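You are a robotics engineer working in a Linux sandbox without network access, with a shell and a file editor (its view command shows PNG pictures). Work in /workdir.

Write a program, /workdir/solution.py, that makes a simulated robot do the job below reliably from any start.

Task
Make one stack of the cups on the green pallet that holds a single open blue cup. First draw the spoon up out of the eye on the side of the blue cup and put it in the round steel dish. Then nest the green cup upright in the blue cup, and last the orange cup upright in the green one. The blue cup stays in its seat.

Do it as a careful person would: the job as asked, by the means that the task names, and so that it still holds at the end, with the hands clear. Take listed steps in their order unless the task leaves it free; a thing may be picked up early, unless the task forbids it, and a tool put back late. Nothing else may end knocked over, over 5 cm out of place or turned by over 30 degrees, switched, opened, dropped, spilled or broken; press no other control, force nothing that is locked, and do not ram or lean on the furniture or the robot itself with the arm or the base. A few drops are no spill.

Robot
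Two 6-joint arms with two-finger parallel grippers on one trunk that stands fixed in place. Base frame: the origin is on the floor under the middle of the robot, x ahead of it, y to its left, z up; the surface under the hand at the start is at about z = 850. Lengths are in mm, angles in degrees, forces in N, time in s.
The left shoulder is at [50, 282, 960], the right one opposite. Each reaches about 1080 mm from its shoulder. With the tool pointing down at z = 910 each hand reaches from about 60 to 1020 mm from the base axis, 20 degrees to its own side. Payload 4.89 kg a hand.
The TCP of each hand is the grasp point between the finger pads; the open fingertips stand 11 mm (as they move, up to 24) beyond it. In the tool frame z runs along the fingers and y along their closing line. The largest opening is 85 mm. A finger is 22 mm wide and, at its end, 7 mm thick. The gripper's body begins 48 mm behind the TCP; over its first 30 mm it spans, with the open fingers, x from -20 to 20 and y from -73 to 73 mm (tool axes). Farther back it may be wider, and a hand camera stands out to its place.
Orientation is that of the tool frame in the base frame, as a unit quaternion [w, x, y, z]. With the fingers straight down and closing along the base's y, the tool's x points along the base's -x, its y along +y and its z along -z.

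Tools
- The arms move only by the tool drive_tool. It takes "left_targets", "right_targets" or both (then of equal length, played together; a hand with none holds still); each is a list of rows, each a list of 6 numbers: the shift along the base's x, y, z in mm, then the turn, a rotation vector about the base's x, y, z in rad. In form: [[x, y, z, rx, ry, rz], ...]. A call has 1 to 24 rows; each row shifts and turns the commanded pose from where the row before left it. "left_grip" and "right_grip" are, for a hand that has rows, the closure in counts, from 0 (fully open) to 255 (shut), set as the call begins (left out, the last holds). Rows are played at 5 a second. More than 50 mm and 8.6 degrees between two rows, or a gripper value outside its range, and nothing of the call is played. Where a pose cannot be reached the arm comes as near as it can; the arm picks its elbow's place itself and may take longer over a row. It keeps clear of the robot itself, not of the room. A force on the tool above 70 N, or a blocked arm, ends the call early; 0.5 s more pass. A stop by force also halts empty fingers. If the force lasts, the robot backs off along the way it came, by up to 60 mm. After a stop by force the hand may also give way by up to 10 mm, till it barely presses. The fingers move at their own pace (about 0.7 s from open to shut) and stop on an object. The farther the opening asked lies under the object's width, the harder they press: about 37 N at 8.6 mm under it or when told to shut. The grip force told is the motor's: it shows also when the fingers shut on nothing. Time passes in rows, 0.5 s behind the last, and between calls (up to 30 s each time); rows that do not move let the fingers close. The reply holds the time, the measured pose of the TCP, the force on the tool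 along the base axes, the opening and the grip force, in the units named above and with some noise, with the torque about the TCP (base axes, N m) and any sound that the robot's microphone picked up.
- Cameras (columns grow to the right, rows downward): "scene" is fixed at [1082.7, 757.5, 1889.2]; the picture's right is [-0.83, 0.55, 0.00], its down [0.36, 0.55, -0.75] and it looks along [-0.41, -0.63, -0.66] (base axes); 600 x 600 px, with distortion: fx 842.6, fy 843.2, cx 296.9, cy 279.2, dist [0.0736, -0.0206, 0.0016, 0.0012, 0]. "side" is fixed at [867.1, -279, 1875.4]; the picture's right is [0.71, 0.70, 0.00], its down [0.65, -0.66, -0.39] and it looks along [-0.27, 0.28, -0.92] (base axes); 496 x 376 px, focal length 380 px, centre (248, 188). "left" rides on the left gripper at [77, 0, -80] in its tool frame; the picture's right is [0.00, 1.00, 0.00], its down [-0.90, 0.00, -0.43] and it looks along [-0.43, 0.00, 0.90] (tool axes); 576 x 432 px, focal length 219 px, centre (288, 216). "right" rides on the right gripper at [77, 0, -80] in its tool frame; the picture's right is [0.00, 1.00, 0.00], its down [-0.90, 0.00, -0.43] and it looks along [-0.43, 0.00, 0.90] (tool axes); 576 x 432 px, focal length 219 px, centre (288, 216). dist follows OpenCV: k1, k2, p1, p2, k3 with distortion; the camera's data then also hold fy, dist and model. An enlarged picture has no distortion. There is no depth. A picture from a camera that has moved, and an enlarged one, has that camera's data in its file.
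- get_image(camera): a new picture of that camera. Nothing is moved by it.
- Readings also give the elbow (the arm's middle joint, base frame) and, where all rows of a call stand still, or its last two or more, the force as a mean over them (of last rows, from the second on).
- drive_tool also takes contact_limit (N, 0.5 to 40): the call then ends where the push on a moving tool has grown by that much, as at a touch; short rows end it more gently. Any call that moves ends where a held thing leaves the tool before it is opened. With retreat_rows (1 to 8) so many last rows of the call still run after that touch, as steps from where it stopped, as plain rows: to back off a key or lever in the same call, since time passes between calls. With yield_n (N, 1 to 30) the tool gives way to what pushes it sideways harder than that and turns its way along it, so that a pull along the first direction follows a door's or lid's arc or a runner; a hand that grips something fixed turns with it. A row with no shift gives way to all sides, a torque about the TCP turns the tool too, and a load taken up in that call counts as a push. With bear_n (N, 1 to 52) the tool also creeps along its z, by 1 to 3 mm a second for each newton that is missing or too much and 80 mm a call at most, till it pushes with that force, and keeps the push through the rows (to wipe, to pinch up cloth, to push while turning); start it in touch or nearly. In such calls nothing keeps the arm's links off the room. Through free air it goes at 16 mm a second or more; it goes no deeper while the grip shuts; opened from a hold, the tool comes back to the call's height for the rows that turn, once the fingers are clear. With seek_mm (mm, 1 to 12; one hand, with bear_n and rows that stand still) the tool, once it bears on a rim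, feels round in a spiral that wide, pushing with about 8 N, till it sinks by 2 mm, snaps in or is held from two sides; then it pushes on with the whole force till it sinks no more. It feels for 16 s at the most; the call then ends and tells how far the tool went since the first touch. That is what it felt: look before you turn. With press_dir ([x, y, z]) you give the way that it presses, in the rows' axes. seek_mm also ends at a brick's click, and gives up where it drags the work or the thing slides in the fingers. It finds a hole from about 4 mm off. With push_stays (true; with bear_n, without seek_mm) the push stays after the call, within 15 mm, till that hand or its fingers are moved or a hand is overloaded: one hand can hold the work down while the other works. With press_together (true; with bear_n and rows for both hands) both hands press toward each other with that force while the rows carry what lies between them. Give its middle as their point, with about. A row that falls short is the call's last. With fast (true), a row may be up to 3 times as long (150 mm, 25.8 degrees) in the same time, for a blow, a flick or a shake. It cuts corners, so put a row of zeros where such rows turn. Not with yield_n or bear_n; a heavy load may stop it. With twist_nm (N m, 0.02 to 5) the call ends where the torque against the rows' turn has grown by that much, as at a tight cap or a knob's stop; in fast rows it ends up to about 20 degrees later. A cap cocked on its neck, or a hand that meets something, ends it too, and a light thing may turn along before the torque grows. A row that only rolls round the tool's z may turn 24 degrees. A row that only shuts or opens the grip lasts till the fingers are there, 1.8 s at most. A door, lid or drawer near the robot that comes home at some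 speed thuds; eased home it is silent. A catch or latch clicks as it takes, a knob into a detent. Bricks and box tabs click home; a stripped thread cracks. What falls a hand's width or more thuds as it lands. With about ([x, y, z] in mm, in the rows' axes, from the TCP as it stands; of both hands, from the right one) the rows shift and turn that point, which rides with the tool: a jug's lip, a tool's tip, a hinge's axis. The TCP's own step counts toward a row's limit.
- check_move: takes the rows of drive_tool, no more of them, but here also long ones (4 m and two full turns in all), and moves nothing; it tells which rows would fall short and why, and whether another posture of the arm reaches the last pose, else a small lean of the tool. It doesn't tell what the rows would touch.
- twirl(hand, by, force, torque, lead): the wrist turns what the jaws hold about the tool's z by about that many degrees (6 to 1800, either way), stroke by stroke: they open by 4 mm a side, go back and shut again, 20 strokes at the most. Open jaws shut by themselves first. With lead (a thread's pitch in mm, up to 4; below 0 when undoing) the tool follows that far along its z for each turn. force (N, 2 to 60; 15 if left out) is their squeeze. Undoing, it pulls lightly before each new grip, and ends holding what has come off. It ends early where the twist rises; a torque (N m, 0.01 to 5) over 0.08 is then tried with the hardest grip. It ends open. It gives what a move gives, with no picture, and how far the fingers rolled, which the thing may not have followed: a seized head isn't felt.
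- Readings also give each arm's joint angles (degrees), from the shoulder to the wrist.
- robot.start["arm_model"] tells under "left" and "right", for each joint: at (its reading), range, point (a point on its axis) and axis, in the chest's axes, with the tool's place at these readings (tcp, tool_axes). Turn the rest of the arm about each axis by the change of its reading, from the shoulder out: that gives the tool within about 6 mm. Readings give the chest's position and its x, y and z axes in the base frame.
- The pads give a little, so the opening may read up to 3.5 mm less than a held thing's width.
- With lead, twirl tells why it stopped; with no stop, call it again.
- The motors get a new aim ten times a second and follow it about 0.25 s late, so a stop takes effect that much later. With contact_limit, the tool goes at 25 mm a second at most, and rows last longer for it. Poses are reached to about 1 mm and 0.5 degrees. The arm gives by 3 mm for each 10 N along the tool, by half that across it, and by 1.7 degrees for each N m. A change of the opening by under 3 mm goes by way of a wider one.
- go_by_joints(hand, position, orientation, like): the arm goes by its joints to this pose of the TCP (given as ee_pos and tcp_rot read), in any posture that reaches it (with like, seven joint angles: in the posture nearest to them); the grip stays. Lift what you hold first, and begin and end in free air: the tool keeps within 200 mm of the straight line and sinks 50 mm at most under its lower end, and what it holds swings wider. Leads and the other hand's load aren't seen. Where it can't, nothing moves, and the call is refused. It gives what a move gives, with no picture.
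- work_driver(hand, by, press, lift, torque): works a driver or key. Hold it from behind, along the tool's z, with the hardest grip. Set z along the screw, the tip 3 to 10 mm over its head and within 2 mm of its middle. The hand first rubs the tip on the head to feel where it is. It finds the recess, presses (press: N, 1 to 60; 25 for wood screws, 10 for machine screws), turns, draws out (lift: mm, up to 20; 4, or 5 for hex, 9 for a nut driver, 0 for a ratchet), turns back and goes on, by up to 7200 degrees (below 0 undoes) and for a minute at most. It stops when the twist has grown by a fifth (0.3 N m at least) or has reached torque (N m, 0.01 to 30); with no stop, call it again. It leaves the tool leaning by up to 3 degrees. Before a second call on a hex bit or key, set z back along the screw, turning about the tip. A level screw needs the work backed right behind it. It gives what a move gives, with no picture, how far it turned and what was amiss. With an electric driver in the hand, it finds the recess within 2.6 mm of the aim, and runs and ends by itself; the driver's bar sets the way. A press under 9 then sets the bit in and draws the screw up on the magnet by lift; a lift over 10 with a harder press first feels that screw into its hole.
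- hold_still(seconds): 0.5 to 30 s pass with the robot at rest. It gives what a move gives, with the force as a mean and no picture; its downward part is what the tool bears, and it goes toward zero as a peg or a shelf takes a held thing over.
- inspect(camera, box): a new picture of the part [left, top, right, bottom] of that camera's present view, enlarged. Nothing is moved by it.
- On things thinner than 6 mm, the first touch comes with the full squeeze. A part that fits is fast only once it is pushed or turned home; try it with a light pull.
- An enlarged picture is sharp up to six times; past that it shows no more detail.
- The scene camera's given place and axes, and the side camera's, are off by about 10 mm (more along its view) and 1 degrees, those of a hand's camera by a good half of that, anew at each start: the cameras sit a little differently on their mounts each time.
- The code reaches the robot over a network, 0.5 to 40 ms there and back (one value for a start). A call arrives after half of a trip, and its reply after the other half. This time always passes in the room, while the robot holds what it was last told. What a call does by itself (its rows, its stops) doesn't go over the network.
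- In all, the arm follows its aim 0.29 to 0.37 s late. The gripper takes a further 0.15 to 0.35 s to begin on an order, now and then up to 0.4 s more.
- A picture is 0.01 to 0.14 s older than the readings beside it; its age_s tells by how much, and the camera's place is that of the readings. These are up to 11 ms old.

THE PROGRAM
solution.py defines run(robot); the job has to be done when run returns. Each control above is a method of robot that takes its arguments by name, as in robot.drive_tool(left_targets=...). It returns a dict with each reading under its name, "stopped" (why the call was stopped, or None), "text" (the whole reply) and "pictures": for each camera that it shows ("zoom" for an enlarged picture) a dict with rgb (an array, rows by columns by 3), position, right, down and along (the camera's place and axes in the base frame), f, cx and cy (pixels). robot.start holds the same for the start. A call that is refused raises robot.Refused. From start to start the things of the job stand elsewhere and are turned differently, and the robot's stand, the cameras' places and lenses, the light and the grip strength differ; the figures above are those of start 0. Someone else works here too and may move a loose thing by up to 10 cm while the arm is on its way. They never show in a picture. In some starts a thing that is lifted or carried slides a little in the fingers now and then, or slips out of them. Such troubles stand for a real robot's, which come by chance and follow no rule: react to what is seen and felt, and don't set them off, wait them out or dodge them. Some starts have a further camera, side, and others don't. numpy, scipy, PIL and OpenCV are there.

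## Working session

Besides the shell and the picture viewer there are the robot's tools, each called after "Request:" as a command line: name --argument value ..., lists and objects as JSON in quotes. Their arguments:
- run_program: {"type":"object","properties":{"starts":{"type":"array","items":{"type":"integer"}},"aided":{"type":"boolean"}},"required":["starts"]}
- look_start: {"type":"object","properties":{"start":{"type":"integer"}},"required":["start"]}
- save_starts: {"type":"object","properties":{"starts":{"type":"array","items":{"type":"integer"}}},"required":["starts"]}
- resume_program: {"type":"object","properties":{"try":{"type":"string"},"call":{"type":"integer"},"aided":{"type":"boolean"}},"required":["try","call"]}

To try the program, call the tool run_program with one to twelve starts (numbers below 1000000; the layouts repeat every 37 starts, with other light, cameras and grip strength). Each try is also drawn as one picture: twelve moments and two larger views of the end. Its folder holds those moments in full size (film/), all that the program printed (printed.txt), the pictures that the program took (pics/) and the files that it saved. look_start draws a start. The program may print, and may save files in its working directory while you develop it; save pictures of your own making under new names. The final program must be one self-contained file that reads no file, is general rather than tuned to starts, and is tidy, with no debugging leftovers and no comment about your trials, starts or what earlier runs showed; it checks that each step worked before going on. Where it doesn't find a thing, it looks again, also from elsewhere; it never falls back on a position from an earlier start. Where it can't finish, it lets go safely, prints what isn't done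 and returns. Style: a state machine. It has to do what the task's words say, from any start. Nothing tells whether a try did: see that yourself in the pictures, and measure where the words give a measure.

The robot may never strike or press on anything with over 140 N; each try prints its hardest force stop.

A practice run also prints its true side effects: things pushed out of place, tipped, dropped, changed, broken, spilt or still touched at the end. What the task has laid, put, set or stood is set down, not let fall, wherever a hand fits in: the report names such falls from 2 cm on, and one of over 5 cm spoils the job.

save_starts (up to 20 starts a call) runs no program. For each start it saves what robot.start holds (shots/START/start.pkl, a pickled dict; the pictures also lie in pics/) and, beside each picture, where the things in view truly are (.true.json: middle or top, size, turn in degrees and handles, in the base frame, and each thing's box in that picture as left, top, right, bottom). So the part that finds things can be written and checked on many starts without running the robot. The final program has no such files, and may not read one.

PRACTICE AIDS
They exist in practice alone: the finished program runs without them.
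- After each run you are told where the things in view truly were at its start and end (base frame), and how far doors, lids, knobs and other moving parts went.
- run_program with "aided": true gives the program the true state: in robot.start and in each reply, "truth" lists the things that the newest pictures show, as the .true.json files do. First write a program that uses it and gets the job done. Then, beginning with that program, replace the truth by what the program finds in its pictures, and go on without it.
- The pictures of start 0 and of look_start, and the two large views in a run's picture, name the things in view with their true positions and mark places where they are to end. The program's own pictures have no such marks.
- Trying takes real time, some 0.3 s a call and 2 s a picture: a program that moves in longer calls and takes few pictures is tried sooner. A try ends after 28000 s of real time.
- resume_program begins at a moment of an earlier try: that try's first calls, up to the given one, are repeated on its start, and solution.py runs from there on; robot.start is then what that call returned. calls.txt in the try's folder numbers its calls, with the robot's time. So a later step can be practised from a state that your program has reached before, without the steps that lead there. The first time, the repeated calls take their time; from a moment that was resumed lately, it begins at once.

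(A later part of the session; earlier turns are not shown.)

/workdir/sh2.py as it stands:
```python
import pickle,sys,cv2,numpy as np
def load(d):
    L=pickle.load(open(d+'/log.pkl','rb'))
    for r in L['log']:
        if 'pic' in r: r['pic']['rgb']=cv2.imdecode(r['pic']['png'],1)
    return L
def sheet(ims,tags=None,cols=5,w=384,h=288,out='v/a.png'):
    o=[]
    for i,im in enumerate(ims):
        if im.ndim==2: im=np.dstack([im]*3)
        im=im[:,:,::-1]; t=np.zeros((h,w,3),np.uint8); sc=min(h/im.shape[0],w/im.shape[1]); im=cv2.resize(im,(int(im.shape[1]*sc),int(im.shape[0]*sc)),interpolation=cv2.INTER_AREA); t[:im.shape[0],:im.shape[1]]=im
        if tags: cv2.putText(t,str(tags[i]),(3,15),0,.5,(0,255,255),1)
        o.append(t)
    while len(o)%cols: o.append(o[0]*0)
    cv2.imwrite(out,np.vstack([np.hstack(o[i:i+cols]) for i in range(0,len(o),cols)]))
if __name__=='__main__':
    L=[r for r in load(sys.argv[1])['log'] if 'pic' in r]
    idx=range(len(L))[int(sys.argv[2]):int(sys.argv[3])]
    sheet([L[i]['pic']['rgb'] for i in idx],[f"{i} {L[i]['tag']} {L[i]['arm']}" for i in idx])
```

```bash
    return rim - depth * axis - 6 * z, frame(z, axis)


def bowl_pose(widest, z, x):
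    """The pads on the two edges of the spoon's bowl."""
    rotation = frame(z, x)
    return widest + rotation @ (3.0, 0.0, 14 - FINGERTIP), rotation


def neck_pose(tips, azimuth, lean):
    """The fingertips on a level surface, on both sides of a spoon that points along this azimuth."""
    rotation = frame(-skyward(azimuth, 90 - lean), heading(azimuth))
    return tips + 11 * abs(sin(lean)) * UP - FINGERTIP * rotation[:, 2], rotation


# ---------------------------------------------------------------- the job

class Trouble(Exception):
    """A step did not work."""


def require(condition, complaint):
    if not condition:
        raise Trouble(complaint)


def cheapest(plans, complaint):
    """Of (cost, ...) tuples the cheapest one without its cost."""
    best = min(plans, key=lambda plan: plan[0], default=(np.inf,))
    require(np.isfinite(best[0]), complaint)
    return best[1:]


State = Enum("State", "SURVEY FIND_SPOON DRAW_SPOON FETCH_SPOON LAY_SPOON CHECK_STACK FIND_CUP RAISE_CUP "
                      "PINCH_CUP SET_CUP_DOWN NEST_CUP RECOVER FINISH")


class Job:
    """The state machine. Each state is the method of its name and returns the next state."""

    def __init__(self, robot):
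        self.robot = robot
        self.arms = [Arm(robot, "left"), Arm(robot, "right")]
        self.arm = None
        self.room = Room()
        self.troubles = 0
        self.places = {}
        self.refuted = []
        self.bare = np.zeros((0, 3))
        self.nearest_table = np.inf
        self.seat = None
        self.nested = 0
        self.spoon = None
        self.spoon_lost_at = None
        self.spoon_laid = False
        self.spoon_poses = None
        self.cup = None
        self.hold = None
        self.load = ()

    def run(self):
        state = State.SURVEY
        while state is not None:
            try:
                state = getattr(self, state.name.lower())()
            except (Trouble, self.robot.Refused) as trouble:
                print(f"{state.name}: {trouble}")
                self.troubles += 1
                if state is State.FINISH:
                    state = None
                else:
                    state = State.RECOVER if self.troubles < MOST_TROUBLES else State.FINISH
        self.report()

    def report(self):
        left = ["the spoon is not in the dish"] * (not self.spoon_laid)
        left += [f"the {colour} cup is not nested" for colour in STACK_ORDER[self.nested:]]
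        print("Not done: " + "; ".join(left) + "." if left else "Done: the spoon is in the dish and the cups are stacked.")

    # ------------------------------------------------------------ shared steps

    @property
    def colour(self):
        return STACK_ORDER[self.nested]

    @property
    def top(self):
        """The middle of the stack's highest rim."""
        return self.places["blue"]

    def note(self, name, point):
        """Remember where the top of a thing is."""
        self.places[name] = point
        height = point[2] - self.room.table
        if name == "blue" and not self.spoon_laid:
            height += 28
        self.room.put(name, point, DISH_RADIUS + 2 if name == "dish" else EYE_REACH, height)

    def rest(self, arm):
        place = np.multiply(REST_PLACE, (1, arm.side, 1))
        if arm.name not in self.room.things:
            require(self.room.travel(arm, (place, TOOL_DOWN), WIDE_OPEN), f"the {arm.name} arm cannot get clear")
            self.room.put(arm.name, place, 100, 800)

    def use(self, arm, calibrate=True):
        """Work with this arm from now on, while the other one rests."""
        for other in self.arms:
            if other is not arm:
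                self.rest(other)
        self.arm = arm
        self.room.remove(arm.name)
        if calibrate and not arm.calibrated:
            self.calibrate()

    def nearest_arm(self, point):
        return min(self.arms, key=lambda arm: length(arm.base - point) - 120 * (arm is self.arm))

    def look(self, target, toward, distance, radius, roll=None):
        require(self.room.face(self.arm, target, toward, distance, roll), "there is no free place to look from")
        return self.arm.close_up(target, radius)

    def calibrate(self):
        """Find how the hand's camera sits on its mount, from five views of the stack's rim."""
        inward, rim, sightings = bearing(self.arm.base - self.top), self.top, []
        for azimuth, elevation, distance, roll in ((0, 45, 290, 0), (60, 55, 170, -90), (0, 32, 200, 0),
                                                   (-60, 55, 170, 90), (0, 90, 200, None)):
            picture = self.look(rim, skyward(inward + azimuth, elevation), distance, 85, roll)
            share, seen, _, pixels = find_mouth(picture, rim, 40, np.arange(-24, 25, 6))
            if share > 0.7:
                rim = seen
                sightings.append((picture, pixels))
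        if not sightings and self.seat is None:
            self.refuted.append(("blue", self.places.pop("blue")))
        require(len(sightings) >= 4, "the rim of the stack is not seen from enough sides")
        mount, rim, error = fit_mount(sightings, rim)
        require(error < 0.25, "the views of the stack do not agree")
        self.arm.mount, self.arm.calibrated = mount, True
        if self.seat is None:
            self.seat = rim
            self.room.table = rim[2] - CUP_HEIGHT - SEAT_HEIGHT
            self.note("blue", rim)

    def travel(self, pose, opening=None):
        arrived = self.room.travel(self.arm, pose, opening, self.load)
        self.check_load()
        require(arrived, "the hand did not get where it was sent")

    def check_load(self):
        require(not self.load or self.arm.opening > 1.0, "the load has slipped out of the fingers")

    def feel_toward(self, pose, force):
        """Move slowly until the pose is reached or something is touched. Returns the distance that is left."""
        self.arm.move(*pose, step=5, contact_limit=force)
        return length(self.arm.pose[0] - pose[0])

    def let_go(self, opening, distance):
        self.load, self.hold = (), None
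        self.arm.grip(opening)
        self.arm.move(*backed_off(self.arm.aim, distance), step=10)

    def put_down_here(self):
        """Lower whatever the hand still holds until it rests, and let go of it."""
        if self.load and self.arm.opening > 1.0:
            position, rotation = self.arm.aim
            self.feel_toward((at_height(position, self.room.table + 25), rotation), 4)
            self.let_go(min(self.arm.opening + 20, WIDE_OPEN), 50)
        self.load, self.hold = (), None

    # ------------------------------------------------------------ looking over the table

    def survey(self):
        wanted = {"blue", "dish", *STACK_ORDER[self.nested:]}
        pictures = []
        for index in range(len(SWEEPS)):
            for arm in sorted(self.arms, key=lambda arm: arm is not self.arm):
                self.use(arm, calibrate=False)
                for eye, target in np.multiply(SWEEPS[index], (1, arm.side, 1)):
                    rotation = frame(target - eye, -UP) @ frame(CAMERA_AXES @ (0, -0.28, 1), np.eye(3)[0]).T
                    if self.room.travel(arm, (eye - rotation @ CAMERA_PLACE, rotation), WIDE_OPEN):
                        pictures.append(arm.picture())
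            self.map_room(pictures)
            if wanted <= set(self.places):
                break
        require("blue" in self.places, "no open blue cup is seen on a pallet")
        return State.CHECK_STACK if self.spoon_laid else State.FIND_SPOON

    def map_room(self, close):
        table = self.room.table
        pictures = close + [Picture(self.robot.get_image(camera=name)["pictures"][name])
                            for name in ("scene", "side") if name in self.robot.start["pictures"]]
        for name in ("blue",) * (self.seat is None) + ("dish",) + STACK_ORDER[self.nested:]:
            self.places.pop(name, None)
            self.room.remove(name)
            if name == "dish":
                spots = ring_spots(pictures, np.array([630.0, 0, table + DISH_HEIGHT]), 640, DISH_RADIUS - 1)
            else:
                height = table + CUP_HEIGHT + SEAT_HEIGHT * (name == "blue")
                spots = [at_height(spot, height) for spot in cup_spots(pictures, name, table)]
            spots.sort(key=lambda spot: sum(name == wrong and length(spot - at) < 60 for wrong, at in self.refuted))
            if spots:
                rims = [] if name == "dish" else ring_spots(close, spots[0], 100, MOUTH_RADIUS + 1)
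                self.note(name, next((rim for rim in rims if length(rim - spots[0]) < 55), spots[0]))
        pallets = pallet_cells(pictures, table)
        self.room.put("pallets", pallets, 15, PALLET_HEIGHT)
        if self.seat is None and "blue" in self.places:
            self.nearest_table = min(point[0] for point in self.places.values())
            far = max([self.top[0] + 150] + [cell[0] for cell in pallets if length(cell - self.top) < 260])
            self.room.put("rail", (far + 20 + 1e4, 0, 0), 1e4, 110)
            self.room.put("machines", (far + 90 + 1e4, 0, 0), 1e4, 600)
        self.bare = bare_cells(close or pictures, table)

    # ------------------------------------------------------------ the spoon

    def find_spoon(self):
        require("dish" in self.places, "the steel dish is not seen")
        self.use(self.nearest_arm((self.top + self.places["dish"]) / 2))
        if self.spoon_lost_at is not None and self.spoon_in_dish():
            return State.CHECK_STACK
        if self.spoon_in_eye():
            return State.DRAW_SPOON
        lost_at = self.top if self.spoon_lost_at is None else self.spoon_lost_at
        around = [at_height(lost_at, self.room.table + 4) + (x, y, 0) for x in (0, -220, -440) for y in (0, -220, 220)]
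        for place in sorted(around, key=lambda place: length(place - around[0])):
            if self.room.face(self.arm, place, UP, 360):
                score, middle, _ = find_lying_spoon(self.arm.picture(), place, 190)
                if score > 0.25:
                    score, *self.spoon = find_lying_spoon(self.look(middle, UP, 230, 85), middle, 25)
                    if score > 0.35:
                        return State.FETCH_SPOON
        raise Trouble("the spoon is not seen")

    def spoon_in_eye(self):
        picture = self.look(self.top, UP, 200, 85)
        share, rim, _, _ = find_mouth(picture, self.top, 40, (-4, 0, 4))
        require(share > 0.6, "the rim of the blue cup is not seen")
        self.note("blue", at_height(rim, self.top[2]))
        azimuths = np.arange(0, 360, 1.5)
        places = self.top + BOWL_FROM_AXIS * heading(azimuths) + BOWL_ABOVE_RIM * UP
        best = np.argmax(eye_fit(picture, self.top, azimuths) + bowl_fit(picture, places, azimuths, 0.8))
        azimuth = azimuths[best]
        picture = self.look(places[best], skyward(azimuth, 35), 170, 50)
        shifts = np.mgrid[-7:7:0.4, -6:9:0.4].reshape(2, -1).T
        places = places[best] + shifts @ np.array([heading(azimuth + 90), UP])
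        scores = bowl_fit(picture, places, azimuth, 0.5)
        self.spoon = places[scores.argmax()], azimuth
        return scores.max() > 0.35

    def spoon_in_dish(self):
        picture = self.measure_dish()
        floor = self.places["dish"] + (DISH_FLOOR + 4 - DISH_HEIGHT) * UP
        self.spoon_laid = find_lying_spoon(picture, floor, 40)[0] > 0.25
        return self.spoon_laid

    def measure_dish(self):
        picture = self.look(self.places["dish"], UP, 280, 130)
        centre = find_dish(picture, self.places["dish"], 50)
        if centre is None:
            self.refuted.append(("dish", self.places["dish"]))
        require(centre is not None, "the dish is not where it was")
        self.note("dish", centre)
        return picture

    def draw_spoon(self):
        widest, azimuth = self.spoon
        self.measure_dish()
        draw = 90 * skyward(azimuth, 90 - HANDLE_SLOPE)
        plans = []
        for arm in self.arms:
            for slant in (35, 25, 45, 15):
                grasp = bowl_pose(widest, -skyward(azimuth, 90 - slant), heading(azimuth))
                cost = self.room.cost(arm, [backed_off(grasp, 45), grasp, (grasp[0] + draw, grasp[1])], 44, ["blue"])
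                plans.append((cost + 6 * abs(slant - 35) + 100 * (arm is not self.arm), arm, grasp, slant))
        arm, grasp, slant = cheapest(plans, "no arm can take hold of the spoon")
        self.use(arm)
        self.travel(backed_off(grasp, 45), 44)
        if self.feel_toward(grasp, 5) > 4:
            self.let_go(44, 45)
            raise Trouble("the fingers met something on the way to the spoon")
        arm.grip(BOWL_WIDTH - 4)
        if abs(arm.opening - BOWL_WIDTH) > 3:
            self.let_go(44, 45)
            raise Trouble("the fingers did not close on the edges of the spoon's bowl")
        handle = -skyward(azimuth, 90 - HANDLE_SLOPE)
        self.load = [(*((widest + along * handle - grasp[0]) @ grasp[1]), 12) for along in (25, 50, 80)]
        self.spoon_lost_at = widest
        if not arm.shift(draw, step=6) or arm.opening < BOWL_WIDTH - 3.3:
            self.put_down_here()
            raise Trouble("the spoon did not come up out of the eye")
        self.spoon_poses = lambda floor, side: bowl_pose(floor + 34 * heading(side) + 18 * UP,
                                                         -skyward(side, 97 - slant), -heading(side))
        return State.LAY_SPOON

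    def fetch_spoon(self):
        middle, azimuth = self.spoon
        plans = []
        for arm in self.arms:
            for along in (5, -10, -25):
                for backward in (0, 180):
                    for lean in (0, 20, -20):
                        tips = at_height(middle, self.room.table) + along * heading(azimuth)
                        grasp = neck_pose(tips, azimuth + backward, lean)
                        cost = self.room.cost(arm, [raised(grasp, 50), grasp], 24)
                        plans.append((cost + 2 * abs(lean) + abs(along - 5) + 100 * (arm is not self.arm),
                                      arm, grasp, along * (-1 if backward else 1), lean))
        arm, grasp, ahead, lean = cheapest(plans, "no arm can take hold of the spoon where it lies")
        self.use(arm)
        self.travel(raised(grasp, 50), 24)
        self.feel_toward(raised(grasp, -6), 4)
        arm.shift(1.0 * UP)
        arm.grip(0)
        if arm.opening < 1.0:
            self.let_go(24, 50)
            raise Trouble("the fingers missed the spoon")
        self.load = [(*((middle + along * heading(azimuth) - grasp[0]) @ grasp[1]), 12) for along in (-48, -20, 20, 45)]
        self.spoon_lost_at = middle
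        arm.shift(25 * UP, step=5)
        self.spoon_poses = lambda floor, side: neck_pose(floor + ahead * heading(side) + 2 * UP, side, lean)
        return State.LAY_SPOON

    def lay_spoon(self):
        arm, blocked, held = self.arm, [], self.arm.opening
        for _ in range(6):
            dish = self.places["dish"]
            plans = []
            for side in np.arange(0, 360, 15):
                pose = self.spoon_poses(dish + (DISH_FLOOR - DISH_HEIGHT) * UP, side)
                cost = self.room.cost(arm, [raised(pose, 90), pose, backed_off(pose, 60)], 45, ["dish"])
                cost += 0.3 * turn_size(pose[1], arm.aim[1]) + sum(300 * max(cos(side - at), 0) for at in blocked)
                plans.append((cost, side, pose))
            side, pose = cheapest(plans, "the hand has no room at the dish")
            arrived = self.room.travel(arm, raised(pose, 90), load=self.load)
            self.spoon_lost_at = arm.pose[0]
            require(arm.opening > 1.0 and abs(arm.opening - held) < 2.5 or arm.opening < 10,
                    "the spoon has slipped out of the fingers")
            self.check_load()
            require(arrived, "the hand did not get over the dish")
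            centre = find_dish(arm.close_up(dish, 190), dish, 115)
            if centre is not None and length(centre - dish) > 5:
                self.note("dish", centre)
            elif self.feel_toward(raised(pose, -3), 5) < 25:
                self.let_go(arm.opening + 12, 60)
                require(self.spoon_in_dish(), "the spoon is not seen in the dish")
                return State.CHECK_STACK
            else:
                blocked.append(side)
                arm.move(*raised(pose, 90), step=10)
        raise Trouble("the spoon cannot be lowered into the dish")

    # ------------------------------------------------------------ the cups

    def check_stack(self):
        """Count the nested cups by the height of the stack's rim."""
        self.use(self.arm if self.arm.calibrated else next(arm for arm in self.arms if arm.calibrated))
        inward = bearing(self.arm.base - self.top)
        for toward in (skyward(inward, 68), skyward(inward + 70, 60), skyward(inward - 70, 60)):
            picture = self.look(self.top + 12 * UP, toward, 210, 100)
            share, rim, axis, _ = find_mouth(picture, at_height(self.top, self.seat[2]), 50,
                                             np.arange(-6, 100, 6), may_tilt=True)
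            if share > 0.7:
                break
        require(share > 0.7, "the top of the stack is not seen")
        count = int(np.clip(round((rim[2] - self.seat[2]) / NEST_PITCH), 0, len(STACK_ORDER)))
        seated = abs(rim[2] - self.seat[2] - count * NEST_PITCH) < 6 and angle_between(axis, UP) < 6
        if not seated or count > self.nested + 1:
            require(rim[2] > self.top[2] + PINCH_DEPTH and self.nested < len(STACK_ORDER), "the stack stands askew")
            self.cup = rim, axis
            return State.PINCH_CUP
        self.nested = count
        self.note("blue", at_height(rim, self.seat[2] + count * NEST_PITCH))
        for colour in STACK_ORDER[:count]:
            self.room.remove(colour)
        return State.FINISH if count == len(STACK_ORDER) else State.FIND_CUP

    def find_cup(self):
        """Measure the next cup's place and axis by its colour, from two sides."""
        colour = self.colour
        require(colour in self.places, f"the {colour} cup is not seen")
        place = self.places[colour]
        self.use(min(self.arms, key=lambda arm: self.carry_cost(arm, place) - 40 * (arm is self.arm)))
        middle = at_height(place, self.room.table + 38)
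        inward = bearing(self.arm.base - middle)
        spread = np.interp(length(flat(self.arm.base - middle)), (400, 750), (100, 45))
        pictures = []
        for azimuth in (inward + spread, inward - spread):
            require(self.room.face(self.arm, middle + 15 * UP, skyward(azimuth, 48), 280), "no free place to look from")
            spots = [spot for spot in cup_spots([self.arm.picture()], colour, self.room.table)
                     if length(spot - middle) < 170]
            if spots:
                middle = spots[0]
                pictures.append(self.arm.close_up(middle + 10 * UP, 105))
        if not pictures:
            self.refuted.append((colour, place))
        require(len(pictures) == 2, f"the {colour} cup is not where it was")
        overlap, rim, axis = fit_cup(pictures, colour, middle)
        tilt = angle_between(axis, UP)
        require(overlap > (0.4 if tilt < 8 else 0.55), f"the {colour} cup's outline is not clear")
        self.cup = rim, UP if tilt < 8 else axis
        self.note(colour, rim if tilt < 30 else at_height(rim - 40 * axis, max(rim[2] + 42, rim[2] - 95 * axis[2])))
        return State.PINCH_CUP if tilt < 30 else State.RAISE_CUP

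    def carry_cost(self, arm, rim):
        """Roughly how hard it is for an arm to take a cup from here to the stack."""
        pinch = pinch_pose(rim, UP, bearing(arm.base - rim), 1)
        take = arm.strain(*raised(pinch, 50))
        nest = min(plan[0] for plan in self.nest_plans(arm, Hold(pinch, rim, UP, 20)))
        return min(take, 2000) + min(nest, 1000) + length(arm.base - rim) / 20

    def nest_plans(self, arm, hold):
        """Ways to lower the held cup into the stack, each as its cost and its poses."""
        fingers = (hold.rim - FINGERTIP * UP) @ hold.axis
        deepest = CUP_HEIGHT - max(NEST_PITCH - 1, fingers + 2)
        for aside in (0, 25, -25, 50, -50, 80, -80):
            for lean in (0, 8, 16):
                side = bearing(arm.base - self.top) + aside
                poses = [hold.pose(self.top - depth * UP, side, lean * np.clip((32 - depth) / 44, 0, 1))
                         for depth in np.linspace(-14 - 28 * sin(lean), deepest, 18)]
                yield self.room.cost(arm, poses, 20, ("blue", self.colour)) + abs(aside) / 4 + lean, poses

    def pinch_cup(self):
        arm, colour = self.arm, self.colour
        rim, axis = self.cup
        picture = self.look(rim, axis, 200, 90)
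        share, seen, _, _ = find_mouth(picture, rim, 25, (-5, 0, 5), axis)
        if share < 0.6:
            return self.look_again()
        azimuths = np.arange(0, 360, 2.0)
        eye = azimuths[eye_fit(picture, seen, azimuths).argmax()]
        rim, plans = seen, []
        for azimuth in eye + np.arange(55, 306, 10):
            for camera_side in (1, -1):
                pinch = pinch_pose(rim, axis, azimuth, camera_side)
                cost = self.room.cost(arm, [backed_off(pinch, 70), pinch], 26, [colour])
                plans.append((cost + angle_between(heading(azimuth), flat(arm.base - self.top)) / 5, azimuth, camera_side))
        azimuth, camera_side = cheapest(plans, f"the hand cannot pinch the {colour} cup")
        self.travel(backed_off(pinch_pose(rim, axis, azimuth, camera_side), 70), 26)
        for _ in range(2):
            share, seen, _, _ = find_mouth(arm.close_up(rim, 75), rim, 15, (-4, 0, 4), axis)
            if share < 0.45 or length(seen - rim) > 4:
                return self.look_again()
            arm.move(*arm.aim, rest=1)
        pinch = pinch_pose(seen, axis, azimuth, camera_side)
        if self.feel_toward(pinch, 4) < 8:
            arm.grip(0)
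        if not 2.0 < arm.opening < 9.0:
            self.let_go(26, 70)
            return self.look_again()
        self.take(Hold(arm.pose, seen, axis, 20))
        reaches = np.isfinite(min(plan[0] for plan in self.nest_plans(arm, self.hold)))
        return State.NEST_CUP if reaches else State.SET_CUP_DOWN

    def look_again(self):
        self.troubles += 1
        require(self.troubles < MOST_TROUBLES, f"the {self.colour} cup cannot be taken")
        print(f"The {self.colour} cup is not as it was seen: looking again.")
        return State.FIND_CUP

    def take(self, hold):
        """Lift the gripped cup off what it stands on."""
        self.hold, self.load = hold, hold.load
        self.room.remove(self.colour)
        self.arm.shift(25 * UP, step=8, rest=0)
        self.check_load()

    def raise_cup(self):
        rim, axis = self.cup
        plans = []
        for arm in self.arms:
            for depth in (58, 68):
                for slant in (67, 75):
                    for roll in (0, 15, -15):
                        grasp = body_pose(rim, axis, depth, slant, roll)
                        cost = self.room.cost(arm, [backed_off(grasp, 70), grasp], WIDE_OPEN, [self.colour])
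                        plans.append((cost + (depth - 58) + 3 * (slant - 67) + abs(roll) + 100 * (arm is not self.arm),
                                      arm, grasp))
        arm, grasp = cheapest(plans, f"no arm can take hold of the lying {self.colour} cup")
        self.use(arm)
        self.travel(backed_off(grasp, 70), WIDE_OPEN)
        if self.feel_toward(grasp, 4) < 10:
            arm.grip(52)
        if not 56 < arm.opening < 76:
            self.let_go(WIDE_OPEN, 70)
            return self.look_again()
        self.take(Hold(arm.pose, rim, axis, WIDE_OPEN))
        return State.SET_CUP_DOWN

    def set_cup_down(self):
        """Stand the held cup on a free part of the table from which it can be taken to the stack."""
        arm, hold = self.arm, self.hold
        spots = self.bare[(self.bare[:, 0] > self.nearest_table + 30) & (self.bare[:, 0] < self.top[0] - 60)]
        gaps = self.room.clearance(np.column_stack([spots, np.full(len(spots), EYE_REACH)])[:, None], ["table"])
        costs = (3 * np.maximum(90 - gaps, 0) + 0.3 * length(flat(spots - arm.aim[0])) + 0.4 * np.abs(spots[:, 1])
                 + np.maximum(self.nearest_table + 120 - spots[:, 0], 0))
        plans = []
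        for index in [index for index in np.argsort(costs) if gaps[index] > 20][:25]:
            for side in np.arange(0, 360, 20):
                pose = hold.pose(at_height(spots[index], self.room.table), side)
                cost = self.room.cost(arm, [raised(pose, 35), pose, backed_off(pose, 70)], hold.release)
                plans.append((cost + costs[index] + 0.3 * turn_size(pose[1], arm.aim[1]), pose))
        plans.sort(key=lambda plan: plan[0])
        free = (plan for plan in plans[:40] if self.room.route(arm, raised(plan[1], 35), arm.opening, self.load, 25))
        pose, = cheapest([next(free, (np.inf,))], "there is no free place to set the cup down")
        self.travel(raised(pose, 35))
        self.feel_toward(raised(pose, -12), 3)
        self.check_load()
        rim = hold.cup(arm.pose)[0]
        self.let_go(hold.release, 70)
        self.note(self.colour, rim)
        return State.FIND_CUP

    def nest_cup(self):
        arm = self.arm
        for _ in range(6):
            poses, = cheapest(self.nest_plans(arm, self.hold), "the hand cannot bring the cup into the stack")
            self.travel(poses[0])
            if self.measure_hold() > 2.5:
                continue
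            arm.follow(*zip(*poses), contact_limit=4)
            self.check_load()
            if length(arm.pose[0] - poses[-1][0]) < 17:
                self.let_go(20, 45)
                self.room.put("blue", self.top, EYE_REACH, self.top[2] + NEST_PITCH - self.room.table)
                return State.CHECK_STACK
            arm.follow(*zip(*[pose for pose in poses[::-1] if pose[0][2] > arm.aim[0][2]] or poses[:1]))
        return State.SET_CUP_DOWN

    def measure_hold(self):
        """See how the cup sits in the fingers. Returns how far its rim or bottom has shifted."""
        rim, axis = self.hold.cup(self.arm.pose)
        picture = self.arm.close_up(rim, 70)
        closing = self.arm.pose[1][:, 1]
        fits = [find_mouth(picture, rim, 16, (-15, -10, -5, 0, 5), turn(closing, tilt) @ axis, may_tilt=True)
                for tilt in (0, 10, -10)]
        share, seen, seen_axis, _ = max(fits, key=lambda fit: fit[0])
        if share < 0.45:
            return 0.0
        self.hold = Hold(self.arm.pose, seen, seen_axis, self.hold.release)
        self.load = self.hold.load
        return max(length(seen - rim), length(seen - rim - CUP_HEIGHT * (seen_axis - axis)))

    # ------------------------------------------------------------ endings

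    def recover(self):
        if self.arm is not None:
            self.put_down_here()
            self.robot.hold_still(seconds=1.0)
        return State.SURVEY

    def finish(self):
        if self.arm is not None:
            self.put_down_here()
        for arm in self.arms:
            self.rest(arm)


def run(robot):
    Job(robot).run()
EOF
cat > src/z_dev.py <<'EOF'


# ======== development logging (not part of the final program)
import pickle as _pk, builtins as _bi, traceback as _tb, time as _tm
_D = dict(log=[], f=None, t=0, robot=None, n=0)
def _w(*a):
    _D['f'].write(f"[{_D['t']:.1f}] " + ' '.join(str(x) for x in a) + '\n'); _D['f'].flush()
def print(*a):
    _w('PRINT', *a); _bi.print(*a)
def _fmt(x):
    if isinstance(x, Picture): return f'pic{getattr(x, "idx", "?")}'
    if isinstance(x, np.ndarray): return str(np.round(x, 2 if np.abs(x).max(initial=0) < 30 else 1).tolist()) if x.size < 8 else f'arr{x.shape}max{x.max():.2f}'
    if isinstance(x, (list, tuple)): return '(' + ','.join(_fmt(y) for y in x[:8]) + ')'
    if isinstance(x, (float, np.floating)): return f'{x:.2f}'
    return str(x)[:40]
def _trace(owner, name, skip=0):
    f = owner[name] if isinstance(owner, dict) else getattr(owner, name)
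    def g(*a, **k):
        r = f(*a, **k); _w('  ', name, _fmt(a[skip:skip + 2]), '->', _fmt(r)); return r
    if isinstance(owner, dict): owner[name] = g
    else: setattr(owner, name, g)
for _n in 'find_mouth fit_mount fit_cup find_dish find_lying_spoon bowl_fit eye_fit cup_spots ring_spots'.split(): _trace(globals(), _n)
for _n in 'measure_hold note'.split(): _trace(Job, _n, 1)
_pi = Picture.__init__
def _pinit(s, data, *a):
    _pi(s, data, *a); s.idx = data.get('idx')
    if s.idx is not None: _D['log'][s.idx]['mount'] = a[0] if a else np.zeros(6)
Picture.__init__ = _pinit
_fo = Arm.follow
def _follow(s, P, R, **k):
    r = _fo(s, P, R, **k); y = s.reply
    _w('    go', s.name, np.round(P[-1]).tolist(), 'n', len(P), 'err', np.round(s.pose[0] - P[-1], 1).tolist(), 'post', np.round(s.posture(*s.pose)[1:4]).tolist(), 'w', s.opening, y[s.name + '_grasp_force'], (y['stopped'] or '')[:90], 'THUD' * ('thud' in y['text']))
    return r
Arm.follow = _follow
def _state(name):
    f = getattr(Job, name)
    def g(s):
        _w('STATE', name); _D['state'] = name; return f(s)
    setattr(Job, name, g)
for _s in State: _state(_s.name.lower())
class _Proxy:
    def __init__(s, r): s._r = r; s.start = r.start; s.Refused = r.Refused
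    def __getattr__(s, n):
        f = getattr(s._r, n)
        def g(**k):
            y = f(**k); _D['n'] += 1
            if 'time' in y: _D['t'] = y['time']
            for c, p in y.get('pictures', {}).items():
                d = dict(p); d['png'] = cv2.imencode('.png', d.pop('rgb'))[1]; p['idx'] = len(_D['log'])
                _D['log'].append(dict(pic=d, tag=f"{_D.get('state')} {_D['t']:.0f}", arm=k.get('camera'), truth=y.get('truth'), call=_D['n']))
                if y.get('truth') and c == 'zoom':
                    _w('      truth', p['idx'], [(t['name'][:3], t['centre'], t['yaw'], t['tilt']) for t in y['truth'] if t['name'] in ('cup', 'coffee spoon', 'steel parts dish')])
            return y
        return g
def _harness(job): job.run()
def run(robot):
    _D.update(log=[], f=open('dbg.txt', 'w'), t=0, n=0)
    try: _harness(Job(_Proxy(robot)))
    except Exception: _w(_tb.format_exc()); raise
    finally: _pk.dump(dict(log=_D['log'], start={k: v for k, v in robot.start.items() if k != 'pictures'}), open('log.pkl', 'wb')); _D['f'].close()
EOF
cat > build.sh <<'EOF'
#!/bin/bash
# usage: build.sh [final | harness-file]
cd /workdir
cat src/a_base.py src/b_picture.py src/c_see.py src/d_motion.py src/e_job.py > solution.py
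if [ "$1" != final ]; then cat src/z_dev.py $1 >> solution.py; fi
python -c "import solution"
EOF
chmod +x build.sh; ./build.sh; sed -i "s#src/\[a-d\]\*_\*.py#src/[a-e]_*.py#" lib.py; python - <<'EOF'
from lib import *
M=pickle.load(open('v/mounts.pkl','rb')); az=np.arange(0,360,1.5)
def wrap(a): return (a+180)%360-180
def top2(sc):
    k=sc.argmax(); return wrap(az[k]+100),round(sc[k],2),round(sc[abs(wrap(az-az[k]))>20].max(),2)
for r in RUNS:
    L=load(r); T,d=truths(L); o=[]
    for arm in('left','right'):
        m,c=M[r,arm]; P=[Picture(x['pic'],m) for x in L['log'] if x['tag']=='cal' and x['arm']==arm][-1]
        o.append('%.1f %.2f %.2f'%top2(bowl_fit(P,c+51*heading(az)+3*UP,az,.8)+eye_fit(P,c,az)))
    close=[Picture(x['pic']) for x in L['log'] if x['tag'] in('survey',)]; pics=close+[Picture(L['start']['pictures']['scene'])]
    for n in T:
        sp=at_height(cup_spots(pics,n,850)[0],trim(T[n])[2]); o.append([(x-trim(T[n]))[:2].round().tolist() for x in ring_spots(close,sp,100,40.4)][:2])
    print(r[-2:],*o,len(bare_cells(close,850.)))
EOF
```

```text
37 -0.5 1.02 0.26 1.0 0.78 0.47 [[-2.0, -0.0]] [[-2.0, -3.0]] [[1.0, -6.0]] 249
38 1.0 0.99 0.32 -0.5 0.95 0.25 [[2.0, -2.0]] [[3.0, -2.0]] [[3.0, 0.0]] 256
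40 -0.5 1.20 0.21 -0.5 1.13 0.23 [[6.0, 7.0]] [[-6.0, 1.0]] [[-6.0, 2.0]] 205
41 -0.5 0.98 0.33 -0.5 0.96 0.26 [[-6.0, 10.0]] [[-8.0, 4.0]] [[-3.0, 1.0]] 235
45 -0.5 0.83 0.20 -0.5 0.88 0.27 [[1.0, 1.0]] [[8.0, -13.0]] [[-2.0, -8.0]] 216
47 -0.5 0.78 0.27 -0.5 0.68 0.46 [[4.0, -3.0]] [[12.0, 2.0]] [[4.0, 2.0]] 233
48 -0.5 0.74 0.31 -0.5 0.72 0.39 [[-12.0, 13.0]] [[6.0, -14.0]] [[-7.0, 3.0]] 238
51 -0.5 0.96 0.25 -0.5 0.99 0.25 [[6.0, -5.0]] [[7.0, -3.0]] [[3.0, -1.0]] 218
54 -0.5 1.10 0.30 -0.5 1.08 0.25 [[-6.0, 3.0]] [[-13.0, 1.0]] [[-1.0, 4.0]] 252
55 -0.5 1.13 0.33 -0.5 0.98 0.19 [[-11.0, 2.0]] [[2.0, 11.0]] [[6.0, 3.0]] 244
```

Request:
run_program --starts '[1,2]' --aided true

```text
start 1: the program ran to its end; ended at 654 s after 357 calls; force stops 0; side effects: none; picture: runs/010_start1/film.png
truly, at the start (base frame, mm): coffee spoon middle [844.0, -140.0, 942.0], turned -24.0 degrees; steel parts dish middle [845.0, -337.0, 871.0], turned -13.0 degrees; cup middle [497.0, -266.0, 898.0], turned 24.0 degrees; cup middle [852.0, -101.0, 925.0], turned -100.0 degrees; cup middle [598.0, 174.0, 898.0], turned -150.0 degrees
truly, at the end (base frame, mm): coffee spoon middle [851.0, -339.0, 867.0], turned 103.0 degrees; steel parts dish middle [845.0, -337.0, 871.0], turned -13.0 degrees; cup middle [863.0, -91.0, 949.0], turned 16.0 degrees; cup middle [853.0, -102.0, 925.0], turned -101.0 degrees; cup middle [598.0, 174.0, 898.0], turned -150.0 degrees
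truly, parts that move: lid stopper turns from 0 (shut) to 80 (open) degrees: 0 at the start, 0 to 0 on the way, 0 at the end
FIND_CUP: the green cup is not where it was
FIND_CUP: the green cup is not where it was
FIND_CUP: the green cup is not where it was
FIND_CUP: the green cup is not where it was
FIND_CUP: the green cup is not where it was
FIND_CUP: the green cup is not where it was
FIND_CUP: the green cup is not where it was
FIND_CUP: the green cup is not where it was
SURVEY: the right arm cannot get clear
FIND_CUP: the green cup is not where it was
FIND_CUP: the green cup is not where it was
FIND_CUP: the green cup is not where it was
FIND_CUP: the green cup is not where it was
FIND_CUP: the green cup is not where it was
FIND_CUP: the green cup is not where it was
FIND_CUP: the orange cup is not where it was
Not done: the orange cup is not nested.

start 2: the program ran to its end; ended at 713 s after 353 calls; force stops 0; side effects: none; picture: runs/010_start2/film.png
truly, at the start (base frame, mm): coffee spoon middle [894.0, -115.0, 942.0], turned -24.0 degrees; steel parts dish middle [603.0, -447.0, 871.0], turned 171.0 degrees; cup middle [483.0, -157.0, 898.0], turned 172.0 degrees; cup middle [902.0, -76.0, 925.0], turned -100.0 degrees; cup middle [444.0, -6.0, 898.0], turned -116.0 degrees
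truly, at the end (base frame, mm): coffee spoon middle [604.0, -445.0, 867.0], turned 75.0 degrees; steel parts dish middle [603.0, -447.0, 871.0], turned 171.0 degrees; cup middle [483.0, -157.0, 898.0], turned 172.0 degrees; cup middle [901.0, -76.0, 925.0], turned -100.0 degrees; cup middle [444.0, -6.0, 898.0], turned -116.0 degrees
FIND_CUP: the green cup is not where it was
FIND_CUP: the green cup is not where it was
FIND_CUP: the green cup is not where it was
FIND_CUP: the green cup is not where it was
FIND_CUP: the green cup is not where it was
CHECK_STACK: the left arm cannot get clear
FIND_CUP: the green cup is not where it was
FIND_CUP: the green cup is not where it was
FIND_CUP: the green cup is not where it was
FIND_CUP: the green cup is not where it was
FIND_CUP: the green cup is not where it was
FIND_CUP: the green cup is not where it was
FIND_CUP: the green cup is not where it was
FIND_CUP: the green cup is not where it was
FIND_CUP: the green cup is not where it was
FIND_CUP: the green cup is not where it was
Not done: the green cup is not nested; the orange cup is not nested.
```

```bash
cd /workdir && grep -v truth runs/010_start2/dbg.txt | cut -c1-210 | sed -n '1,75p'; grep -B4 "cannot get clear" runs/010_start*/dbg.txt | cut -c1-250
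```

```text
[0.0] STATE survey
[2.1]     go right [340.0, -560.0, 1240.0] n 7 err [-1.0, -0.5, -0.6] post [552.0, 0.0, -52.0] w 85.2 0.1  
[4.3]     go left [437.0, 235.0, 1248.0] n 8 err [-1.6, -0.1, -0.5] post [530.0, 20.0, -33.0] w 85.1 0.0  
[8.0]     go left [462.0, 368.0, 1273.0] n 15 err [-0.7, 0.3, 0.8] post [572.0, -10.0, 107.0] w 85.1 0.1  
[11.8]     go left [340.0, 560.0, 1240.0] n 16 err [0.6, 0.6, 1.2] post [555.0, -0.0, 52.0] w 85.1 0.0  
[14.7]     go right [437.0, -235.0, 1248.0] n 11 err [-0.5, -0.3, -1.1] post [531.0, 20.0, 33.0] w 85.2 0.2  
[18.4]     go right [462.0, -368.0, 1273.0] n 15 err [0.7, -0.8, -0.5] post [572.0, -10.0, -107.0] w 85.2 0.1  
[18.4]    cup_spots ((pic0,pic1,pic2,pic3,pic4,pic5),blue) -> ([875.0, -65.0, 920.0])
[18.4]    ring_spots ((pic0,pic1,pic2,pic3),[875.0, -65.0, 972.7]) -> ([897.4, -60.5, 972.7])
[18.4]    note (blue,[897.4, -60.5, 972.7]) -> None
[18.4]    ring_spots ((pic0,pic1,pic2,pic3,pic4,pic5),[630.0, 0.0, 892.0]) -> ([605.7, -442.1, 892.0],[893.6, -16.2, 892.0],[1015.3, 4.1, 892.0])
[18.4]    note (dish,[605.7, -442.1, 892.0]) -> None
[18.4]    cup_spots ((pic0,pic1,pic2,pic3,pic4,pic5),green) -> ([505.0, -145.0, 888.0])
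[18.4]    ring_spots ((pic0,pic1,pic2,pic3),[505.0, -145.0, 945.0]) -> ([489.3, -154.0, 945.0])
[18.4]    note (green,[489.3, -154.0, 945.0]) -> None
[18.4]    cup_spots ((pic0,pic1,pic2,pic3,pic4,pic5),orange) -> ([460.0, 5.0, 888.0])
[18.4]    ring_spots ((pic0,pic1,pic2,pic3),[460.0, 5.0, 945.0]) -> ([446.5, 5.0, 945.0])
[18.4]    note (orange,[446.5, 5.0, 945.0]) -> None
[18.4] STATE find_spoon
[23.0]     go right [815.0, -116.0, 1154.0] n 14 err [-1.0, 0.0, -1.9] post [666.0, 34.0, 5.0] w 85.2 0.0  
[23.0]    find_mouth (pic6,[897.4, -60.5, 972.7]) -> (1.00,[901.7, -61.5, 969.7],[0.0, 0.0, 1.0],arr(90, 2)max366.57)
[28.6]     go right [853.0, -68.0, 1056.0] n 23 err [0.2, 0.8, -0.8] post [732.0, 16.0, -119.0] w 85.2 0.1  
[28.6]    find_mouth (pic7,[901.7, -61.5, 969.7]) -> (1.00,[900.6, -71.4, 966.6],[0.0, 0.0, 1.0],arr(90, 2)max393.48)
[34.4]     go right [851.0, -107.0, 1075.0] n 24 err [-1.2, 1.2, -0.4] post [622.0, 47.0, 3.0] w 85.2 0.0  
[34.4]    find_mouth (pic8,[900.6, -71.4, 966.6]) -> (1.00,[902.2, -61.3, 969.6],[0.0, 0.0, 1.0],arr(90, 2)max395.32)
[38.8]     go right [870.0, -91.0, 1059.0] n 17 err [-0.4, 1.0, -1.1] post [744.0, 23.0, 93.0] w 85.2 0.0  
[38.8]    find_mouth (pic9,[902.2, -61.3, 969.6]) -> (1.00,[909.1, -65.5, 971.3],[0.0, 0.0, 1.0],arr(90, 2)max373.47)
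[41.9]     go right [923.0, -136.0, 1087.0] n 10 err [-1.0, 1.2, -1.1] post [769.0, 25.0, 117.0] w 85.2 0.0  
[41.9]    find_mouth (pic10,[909.1, -65.5, 971.3]) -> (1.00,[909.7, -68.0, 972.4],[0.0, 0.0, 1.0],arr(90, 2)max417.32)
[41.9]    fit_mount (((pic6,arr(90, 2)max366.57),(pic7,arr(90, 2)max393.48),(pic8,arr(90, 2)max395.32),(pic9,arr(90, 2)max373.47),(pic10,arr(90, 2)max417.32)),[909.7, -68.0, 972.4]) -> ([-5.75, 2.91, -2.0, -0.0
[41.9]    note (blue,[902.8, -68.1, 972.2]) -> None
[43.5]     go right [917.0, -138.0, 1088.0] n 3 err [-1.8, 0.9, -1.4] post [763.0, 25.0, 117.0] w 85.2 0.0  
[43.5]    find_mouth (pic11,[902.8, -68.1, 972.2]) -> (1.00,[902.6, -68.1, 972.6],[0.0, 0.0, 1.0],arr(90, 2)max433.10)
[43.5]    note (blue,[902.6, -68.1, 972.2]) -> None
[43.5]    eye_fit (pic11,[902.6, -68.1, 972.2]) -> arr(240,)max0.32
[43.5]    bowl_fit (pic11,arr(240, 3)max975.24) -> arr(240,)max0.81
[50.7]     go right [940.0, -171.0, 1062.0] n 28 err [0.1, 0.5, -1.0] post [731.0, 28.0, -41.0] w 85.2 0.1  
[50.7]    bowl_fit (pic12,arr(1330, 3)max984.04) -> arr(1330,)max0.57
[50.7] STATE draw_spoon
[54.0]     go right [659.0, -411.0, 1080.0] n 12 err [1.0, 0.9, -0.5] post [642.0, -8.0, -39.0] w 85.2 0.0  
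[54.0]    find_dish (pic13,[605.7, -442.1, 892.0]) -> [604.2, -446.6, 892.0]
[54.0]    note (dish,[604.2, -446.6, 892.0]) -> None
[57.5]     go right [887.0, -151.0, 1019.0] n 14 err [-0.7, -1.2, -2.9] post [742.0, 7.0, -77.0] w 44.3 0.1  
[60.3]     go right [892.0, -126.0, 982.0] n 11 err [0.1, -1.1, -1.9] post [740.0, 9.0, -75.0] w 44.3 0.2  
[62.1]     go right [892.0, -126.0, 982.0] n 2 err [0.1, -1.2, -1.7] post [740.0, 9.0, -75.0] w 29.1 12.7  
[65.9]     go right [889.0, -142.0, 1071.0] n 16 err [-0.0, -0.8, -1.9] post [764.0, 8.0, -76.0] w 29.1 13.0  
[65.9] STATE lay_spoon
[70.8]     go right [613.0, -412.0, 982.0] n 18 err [-1.2, -0.8, -0.9] post [538.0, -7.0, -75.0] w 29.1 13.2  
[70.8]    find_dish (pic14,[604.2, -446.6, 892.0]) -> [605.7, -449.6, 892.0]
[75.6]     go right [613.0, -412.0, 889.0] n 20 err [0.7, -0.3, 1.2] post [505.0, -7.0, -75.0] w 29.1 12.9 stopped in row 20 (right hand): the force on the tool changed by as much as was asked; the 
[77.4]     go right [614.0, -412.0, 890.0] n 2 err [0.0, 0.0, 0.0] post [505.0, -7.0, -75.0] w 41.3 0.0  
[79.5]     go right [621.0, -385.0, 943.0] n 7 err [1.1, 0.0, 0.3] post [538.0, -8.0, -72.0] w 41.3 0.2  
[81.4]     go right [635.0, -393.0, 1080.0] n 6 err [-1.8, 0.4, -2.0] post [604.0, -4.0, -66.0] w 85.1 0.1  
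[81.4]    find_dish (pic15,[604.2, -446.6, 892.0]) -> [602.7, -446.6, 892.0]
[81.4]    note (dish,[602.7, -446.6, 892.0]) -> None
[81.4]    find_lying_spoon (pic15,[602.7, -446.6, 868.0]) -> (0.92,[603.5, -445.8, 868.0],75)
[81.4] STATE check_stack
[85.2]     go right [830.0, -32.0, 1090.0] n 13 err [-2.9, -1.1, -1.3] post [733.0, 24.0, -101.0] w 85.1 0.1  
[85.2]    find_mouth (pic16,[902.6, -68.1, 972.2]) -> (1.00,[903.0, -68.4, 972.3],[-0.0, -0.01, 1.0],arr(90, 2)max376.63)
[85.2]    note (blue,[903.0, -68.4, 972.2]) -> None
[85.2] STATE find_cup
[88.9]     go right [576.0, -217.0, 1081.0] n 12 err [0.1, -0.4, -1.6] post [492.0, 4.0, -96.0] w 85.1 0.1  
[88.9]    cup_spots ((pic17),green) -> ([505.0, -185.0, 887.5])
[93.9]     go right [378.0, -74.0, 1006.0] n 21 err [0.2, -0.6, -2.0] post [453.0, -11.0, -101.0] w 85.1 0.0  
[93.9]    cup_spots ((pic19),green) -> ()
[93.9] PRINT FIND_CUP: the green cup is not where it was
[93.9] STATE recover
[95.5] STATE survey
[103.4]     go right [437.0, -235.0, 1248.0] n 33 err [0.1, -0.8, -0.9] post [531.0, 20.0, 33.0] w 85.1 0.0  
[107.1]     go right [462.0, -368.0, 1273.0] n 15 err [0.3, -0.1, -2.1] post [569.0, -10.0, -106.0] w 85.1 0.0  
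[111.0]     go right [340.0, -560.0, 1240.0] n 16 err [0.5, -0.2, -1.9] post [551.0, 0.0, -52.0] w 85.1 0.0  
[113.9]     go left [437.0, 235.0, 1248.0] n 11 err [0.9, -0.2, 2.9] post [535.0, 20.0, -33.0] w 85.1 0.1  
[117.5]     go left [462.0, 368.0, 1273.0] n 15 err [1.3, 0.8, 1.2] post [573.0, -10.0, 107.0] w 85.1 0.0  
[117.5]    ring_spots ((pic20,pic21,pic22,pic23,pic24,pic25),[630.0, 0.0, 891.5]) -> ([605.7, -446.1, 891.5],[897.7, -20.3, 891.5],[114.9, -381.2, 891.5])
[117.5]    note (dish,[605.7, -446.1, 891.5]) -> None
runs/010_start1/dbg.txt-[346.9] STATE survey
runs/010_start1/dbg.txt-[349.8]     go right [437.0, -235.0, 1248.0] n 11 err [-0.3, 3.6, 0.8] post [533.0, 20.0, 34.0] w 85.2 0.0  
runs/010_start1/dbg.txt-[353.6]     go right [462.0, -368.0, 1273.0] n 15 err [0.6, 2.4, 2.1] post [572.0, -10.0, -106.0] w 85.2 0.2  
runs/010_start1/dbg.txt-[357.5]     go right [340.0, -560.0, 1240.0] n 16 err [0.8, 3.8, 4.2] post [557.0, 0.0, -51.0] w 85.2 0.1  
runs/010_start1/dbg.txt:[357.5] PRINT SURVEY: the right arm cannot get clear
--
runs/010_start2/dbg.txt-[288.9]    ring_spots ((pic60,pic61,pic62,pic63),[465.0, 0.0, 944.5]) -> ([449.3, 4.5, 944.5])
runs/010_start2/dbg.txt-[288.9]    note (orange,[449.3, 4.5, 944.5]) -> None
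runs/010_start2/dbg.txt-[288.9] STATE check_stack
runs/010_start2/dbg.txt-[293.7]     go left [340.0, 560.0, 1240.0] n 16 err [0.9, 1.2, 4.9] post [558.0, 0.0, 51.0] w 85.1 0.1  
runs/010_start2/dbg.txt:[293.7] PRINT CHECK_STACK: the left arm cannot get clear
```

```bash
cd /workdir && cat > show.py <<'EOF'
from sh2 import *
L=load(sys.argv[1])['log']; idx=[int(x) for x in sys.argv[2:]]
n=len(idx); big=n<=6
sheet([L[i]['pic']['rgb'] for i in idx],[f"{i} {L[i]['tag']} {L[i]['arm']}" for i in idx],cols=min(n,3 if big else 4),w=576 if big else 432,h=432 if big else 324)
EOF
python show.py runs/010_start2 14 15 17 18 19 16; grep -v truth runs/010_start1/dbg.txt | grep -A32 "STATE pinch_cup" | cut -c1-230 | head -50
```

```text
[607.2] STATE pinch_cup
[610.8]     go right [549.0, -286.0, 1053.0] n 8 err [0.6, 1.5, 0.7] post [554.0, -10.0, 15.0] w 85.2 0.0  
[610.8]    find_mouth (pic161,[489.2, -269.5, 945.0]) -> (0.96,[489.1, -268.8, 946.2],[0.0, 0.0, 1.0],arr(86, 2)max360.07)
[610.8]    eye_fit (pic161,[489.1, -268.8, 946.2]) -> arr(180,)max0.46
[613.9]     go right [447.0, -292.0, 1011.0] n 10 err [0.8, -0.1, -0.1] post [375.0, 7.0, 58.0] w 25.4 0.0  
[613.9]    find_mouth (pic162,[489.1, -268.8, 946.2]) -> (0.93,[489.4, -268.4, 945.8],[0.0, 0.0, 1.0],arr(84, 2)max347.01)
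[615.0]     go right [447.0, -292.0, 1011.0] n 2 err [0.9, -0.1, -0.1] post [375.0, 7.0, 58.0] w 25.4 0.1  
[615.0]    find_mouth (pic163,[489.1, -268.8, 946.2]) -> (0.97,[489.4, -268.4, 946.0],[0.0, 0.0, 1.0],arr(87, 2)max346.68)
[616.0]     go right [447.0, -292.0, 1011.0] n 2 err [0.9, -0.1, 0.0] post [375.0, 7.0, 58.0] w 25.4 0.0  
[619.9]     go right [456.0, -287.0, 942.0] n 16 err [0.4, 2.0, 2.0] post [337.0, 7.0, 60.0] w 25.4 0.1  
[622.0]     go right [456.0, -287.0, 942.0] n 2 err [0.4, 2.0, 2.1] post [337.0, 7.0, 60.0] w 5.2 25.8  
[623.4]     go right [456.0, -287.0, 967.0] n 5 err [-0.9, 1.0, 1.0] post [351.0, 7.0, 59.0] w 5.2 25.6  
[623.4] STATE nest_cup
[628.6]     go right [809.0, -112.0, 1077.0] n 19 err [1.3, 0.2, 2.1] post [715.0, 15.0, 81.0] w 5.2 25.2  
[628.6]    find_mouth (pic164,[844.4, -99.1, 1086.2]) -> (0.69,[845.6, -96.6, 1085.8],[-0.12, -0.04, 0.99],arr(62, 2)max351.56)
[628.6]    find_mouth (pic164,[844.4, -99.1, 1086.2]) -> (0.64,[849.6, -97.5, 1081.6],[-0.16, -0.08, 0.98],arr(58, 2)max351.28)
[628.6]    find_mouth (pic164,[844.4, -99.1, 1086.2]) -> (0.70,[845.5, -96.6, 1085.9],[-0.12, -0.04, 0.99],arr(63, 2)max351.47)
[628.6]    measure_hold () -> 2.75
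[631.4]     go right [807.0, -112.0, 1077.0] n 3 err [0.1, 1.8, 1.4] post [711.0, 16.0, 84.0] w 5.2 25.4  
[631.4]    find_mouth (pic165,[843.1, -97.4, 1085.5]) -> (0.72,[842.1, -97.4, 1086.2],[-0.11, -0.06, 0.99],arr(65, 2)max355.23)
[631.4]    find_mouth (pic165,[843.1, -97.4, 1085.5]) -> (0.59,[848.6, -98.3, 1077.6],[-0.14, -0.19, 0.97],arr(53, 2)max354.81)
[631.4]    find_mouth (pic165,[843.1, -97.4, 1085.5]) -> (0.57,[858.4, -102.0, 1075.9],[-0.16, 0.02, 0.99],arr(51, 2)max355.22)
[631.4]    measure_hold () -> 2.02
[636.4]     go right [818.0, -107.0, 998.0] n 18 err [0.5, 1.6, 0.7] post [726.0, 8.0, 85.0] w 5.2 25.6  
[638.3]     go right [818.0, -107.0, 998.0] n 2 err [0.5, 1.6, 0.7] post [726.0, 8.0, 85.0] w 20.0 0.0  
[640.2]     go right [812.0, -110.0, 1042.0] n 6 err [0.6, 1.3, 1.7] post [738.0, 8.0, 85.0] w 20.0 0.0  
[640.2] STATE check_stack
[641.9]     go right [832.0, -170.0, 1091.0] n 5 err [-0.5, 1.2, 1.4] post [695.0, 19.0, 79.0] w 85.5 0.0  
[641.9]    find_mouth (pic166,[855.1, -93.6, 972.3]) -> (0.98,[855.2, -93.1, 997.5],[0.0, -0.0, 1.0],arr(88, 2)max353.65)
[641.9]    note (blue,[855.2, -93.1, 996.8]) -> None
[641.9] STATE find_cup
[645.4]     go right [642.0, 19.0, 1006.0] n 10 err [-1.3, -0.5, 2.1] post [581.0, 2.0, 70.0] w 85.5 0.0  
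[645.4]    cup_spots ((pic167),orange) -> ()
```

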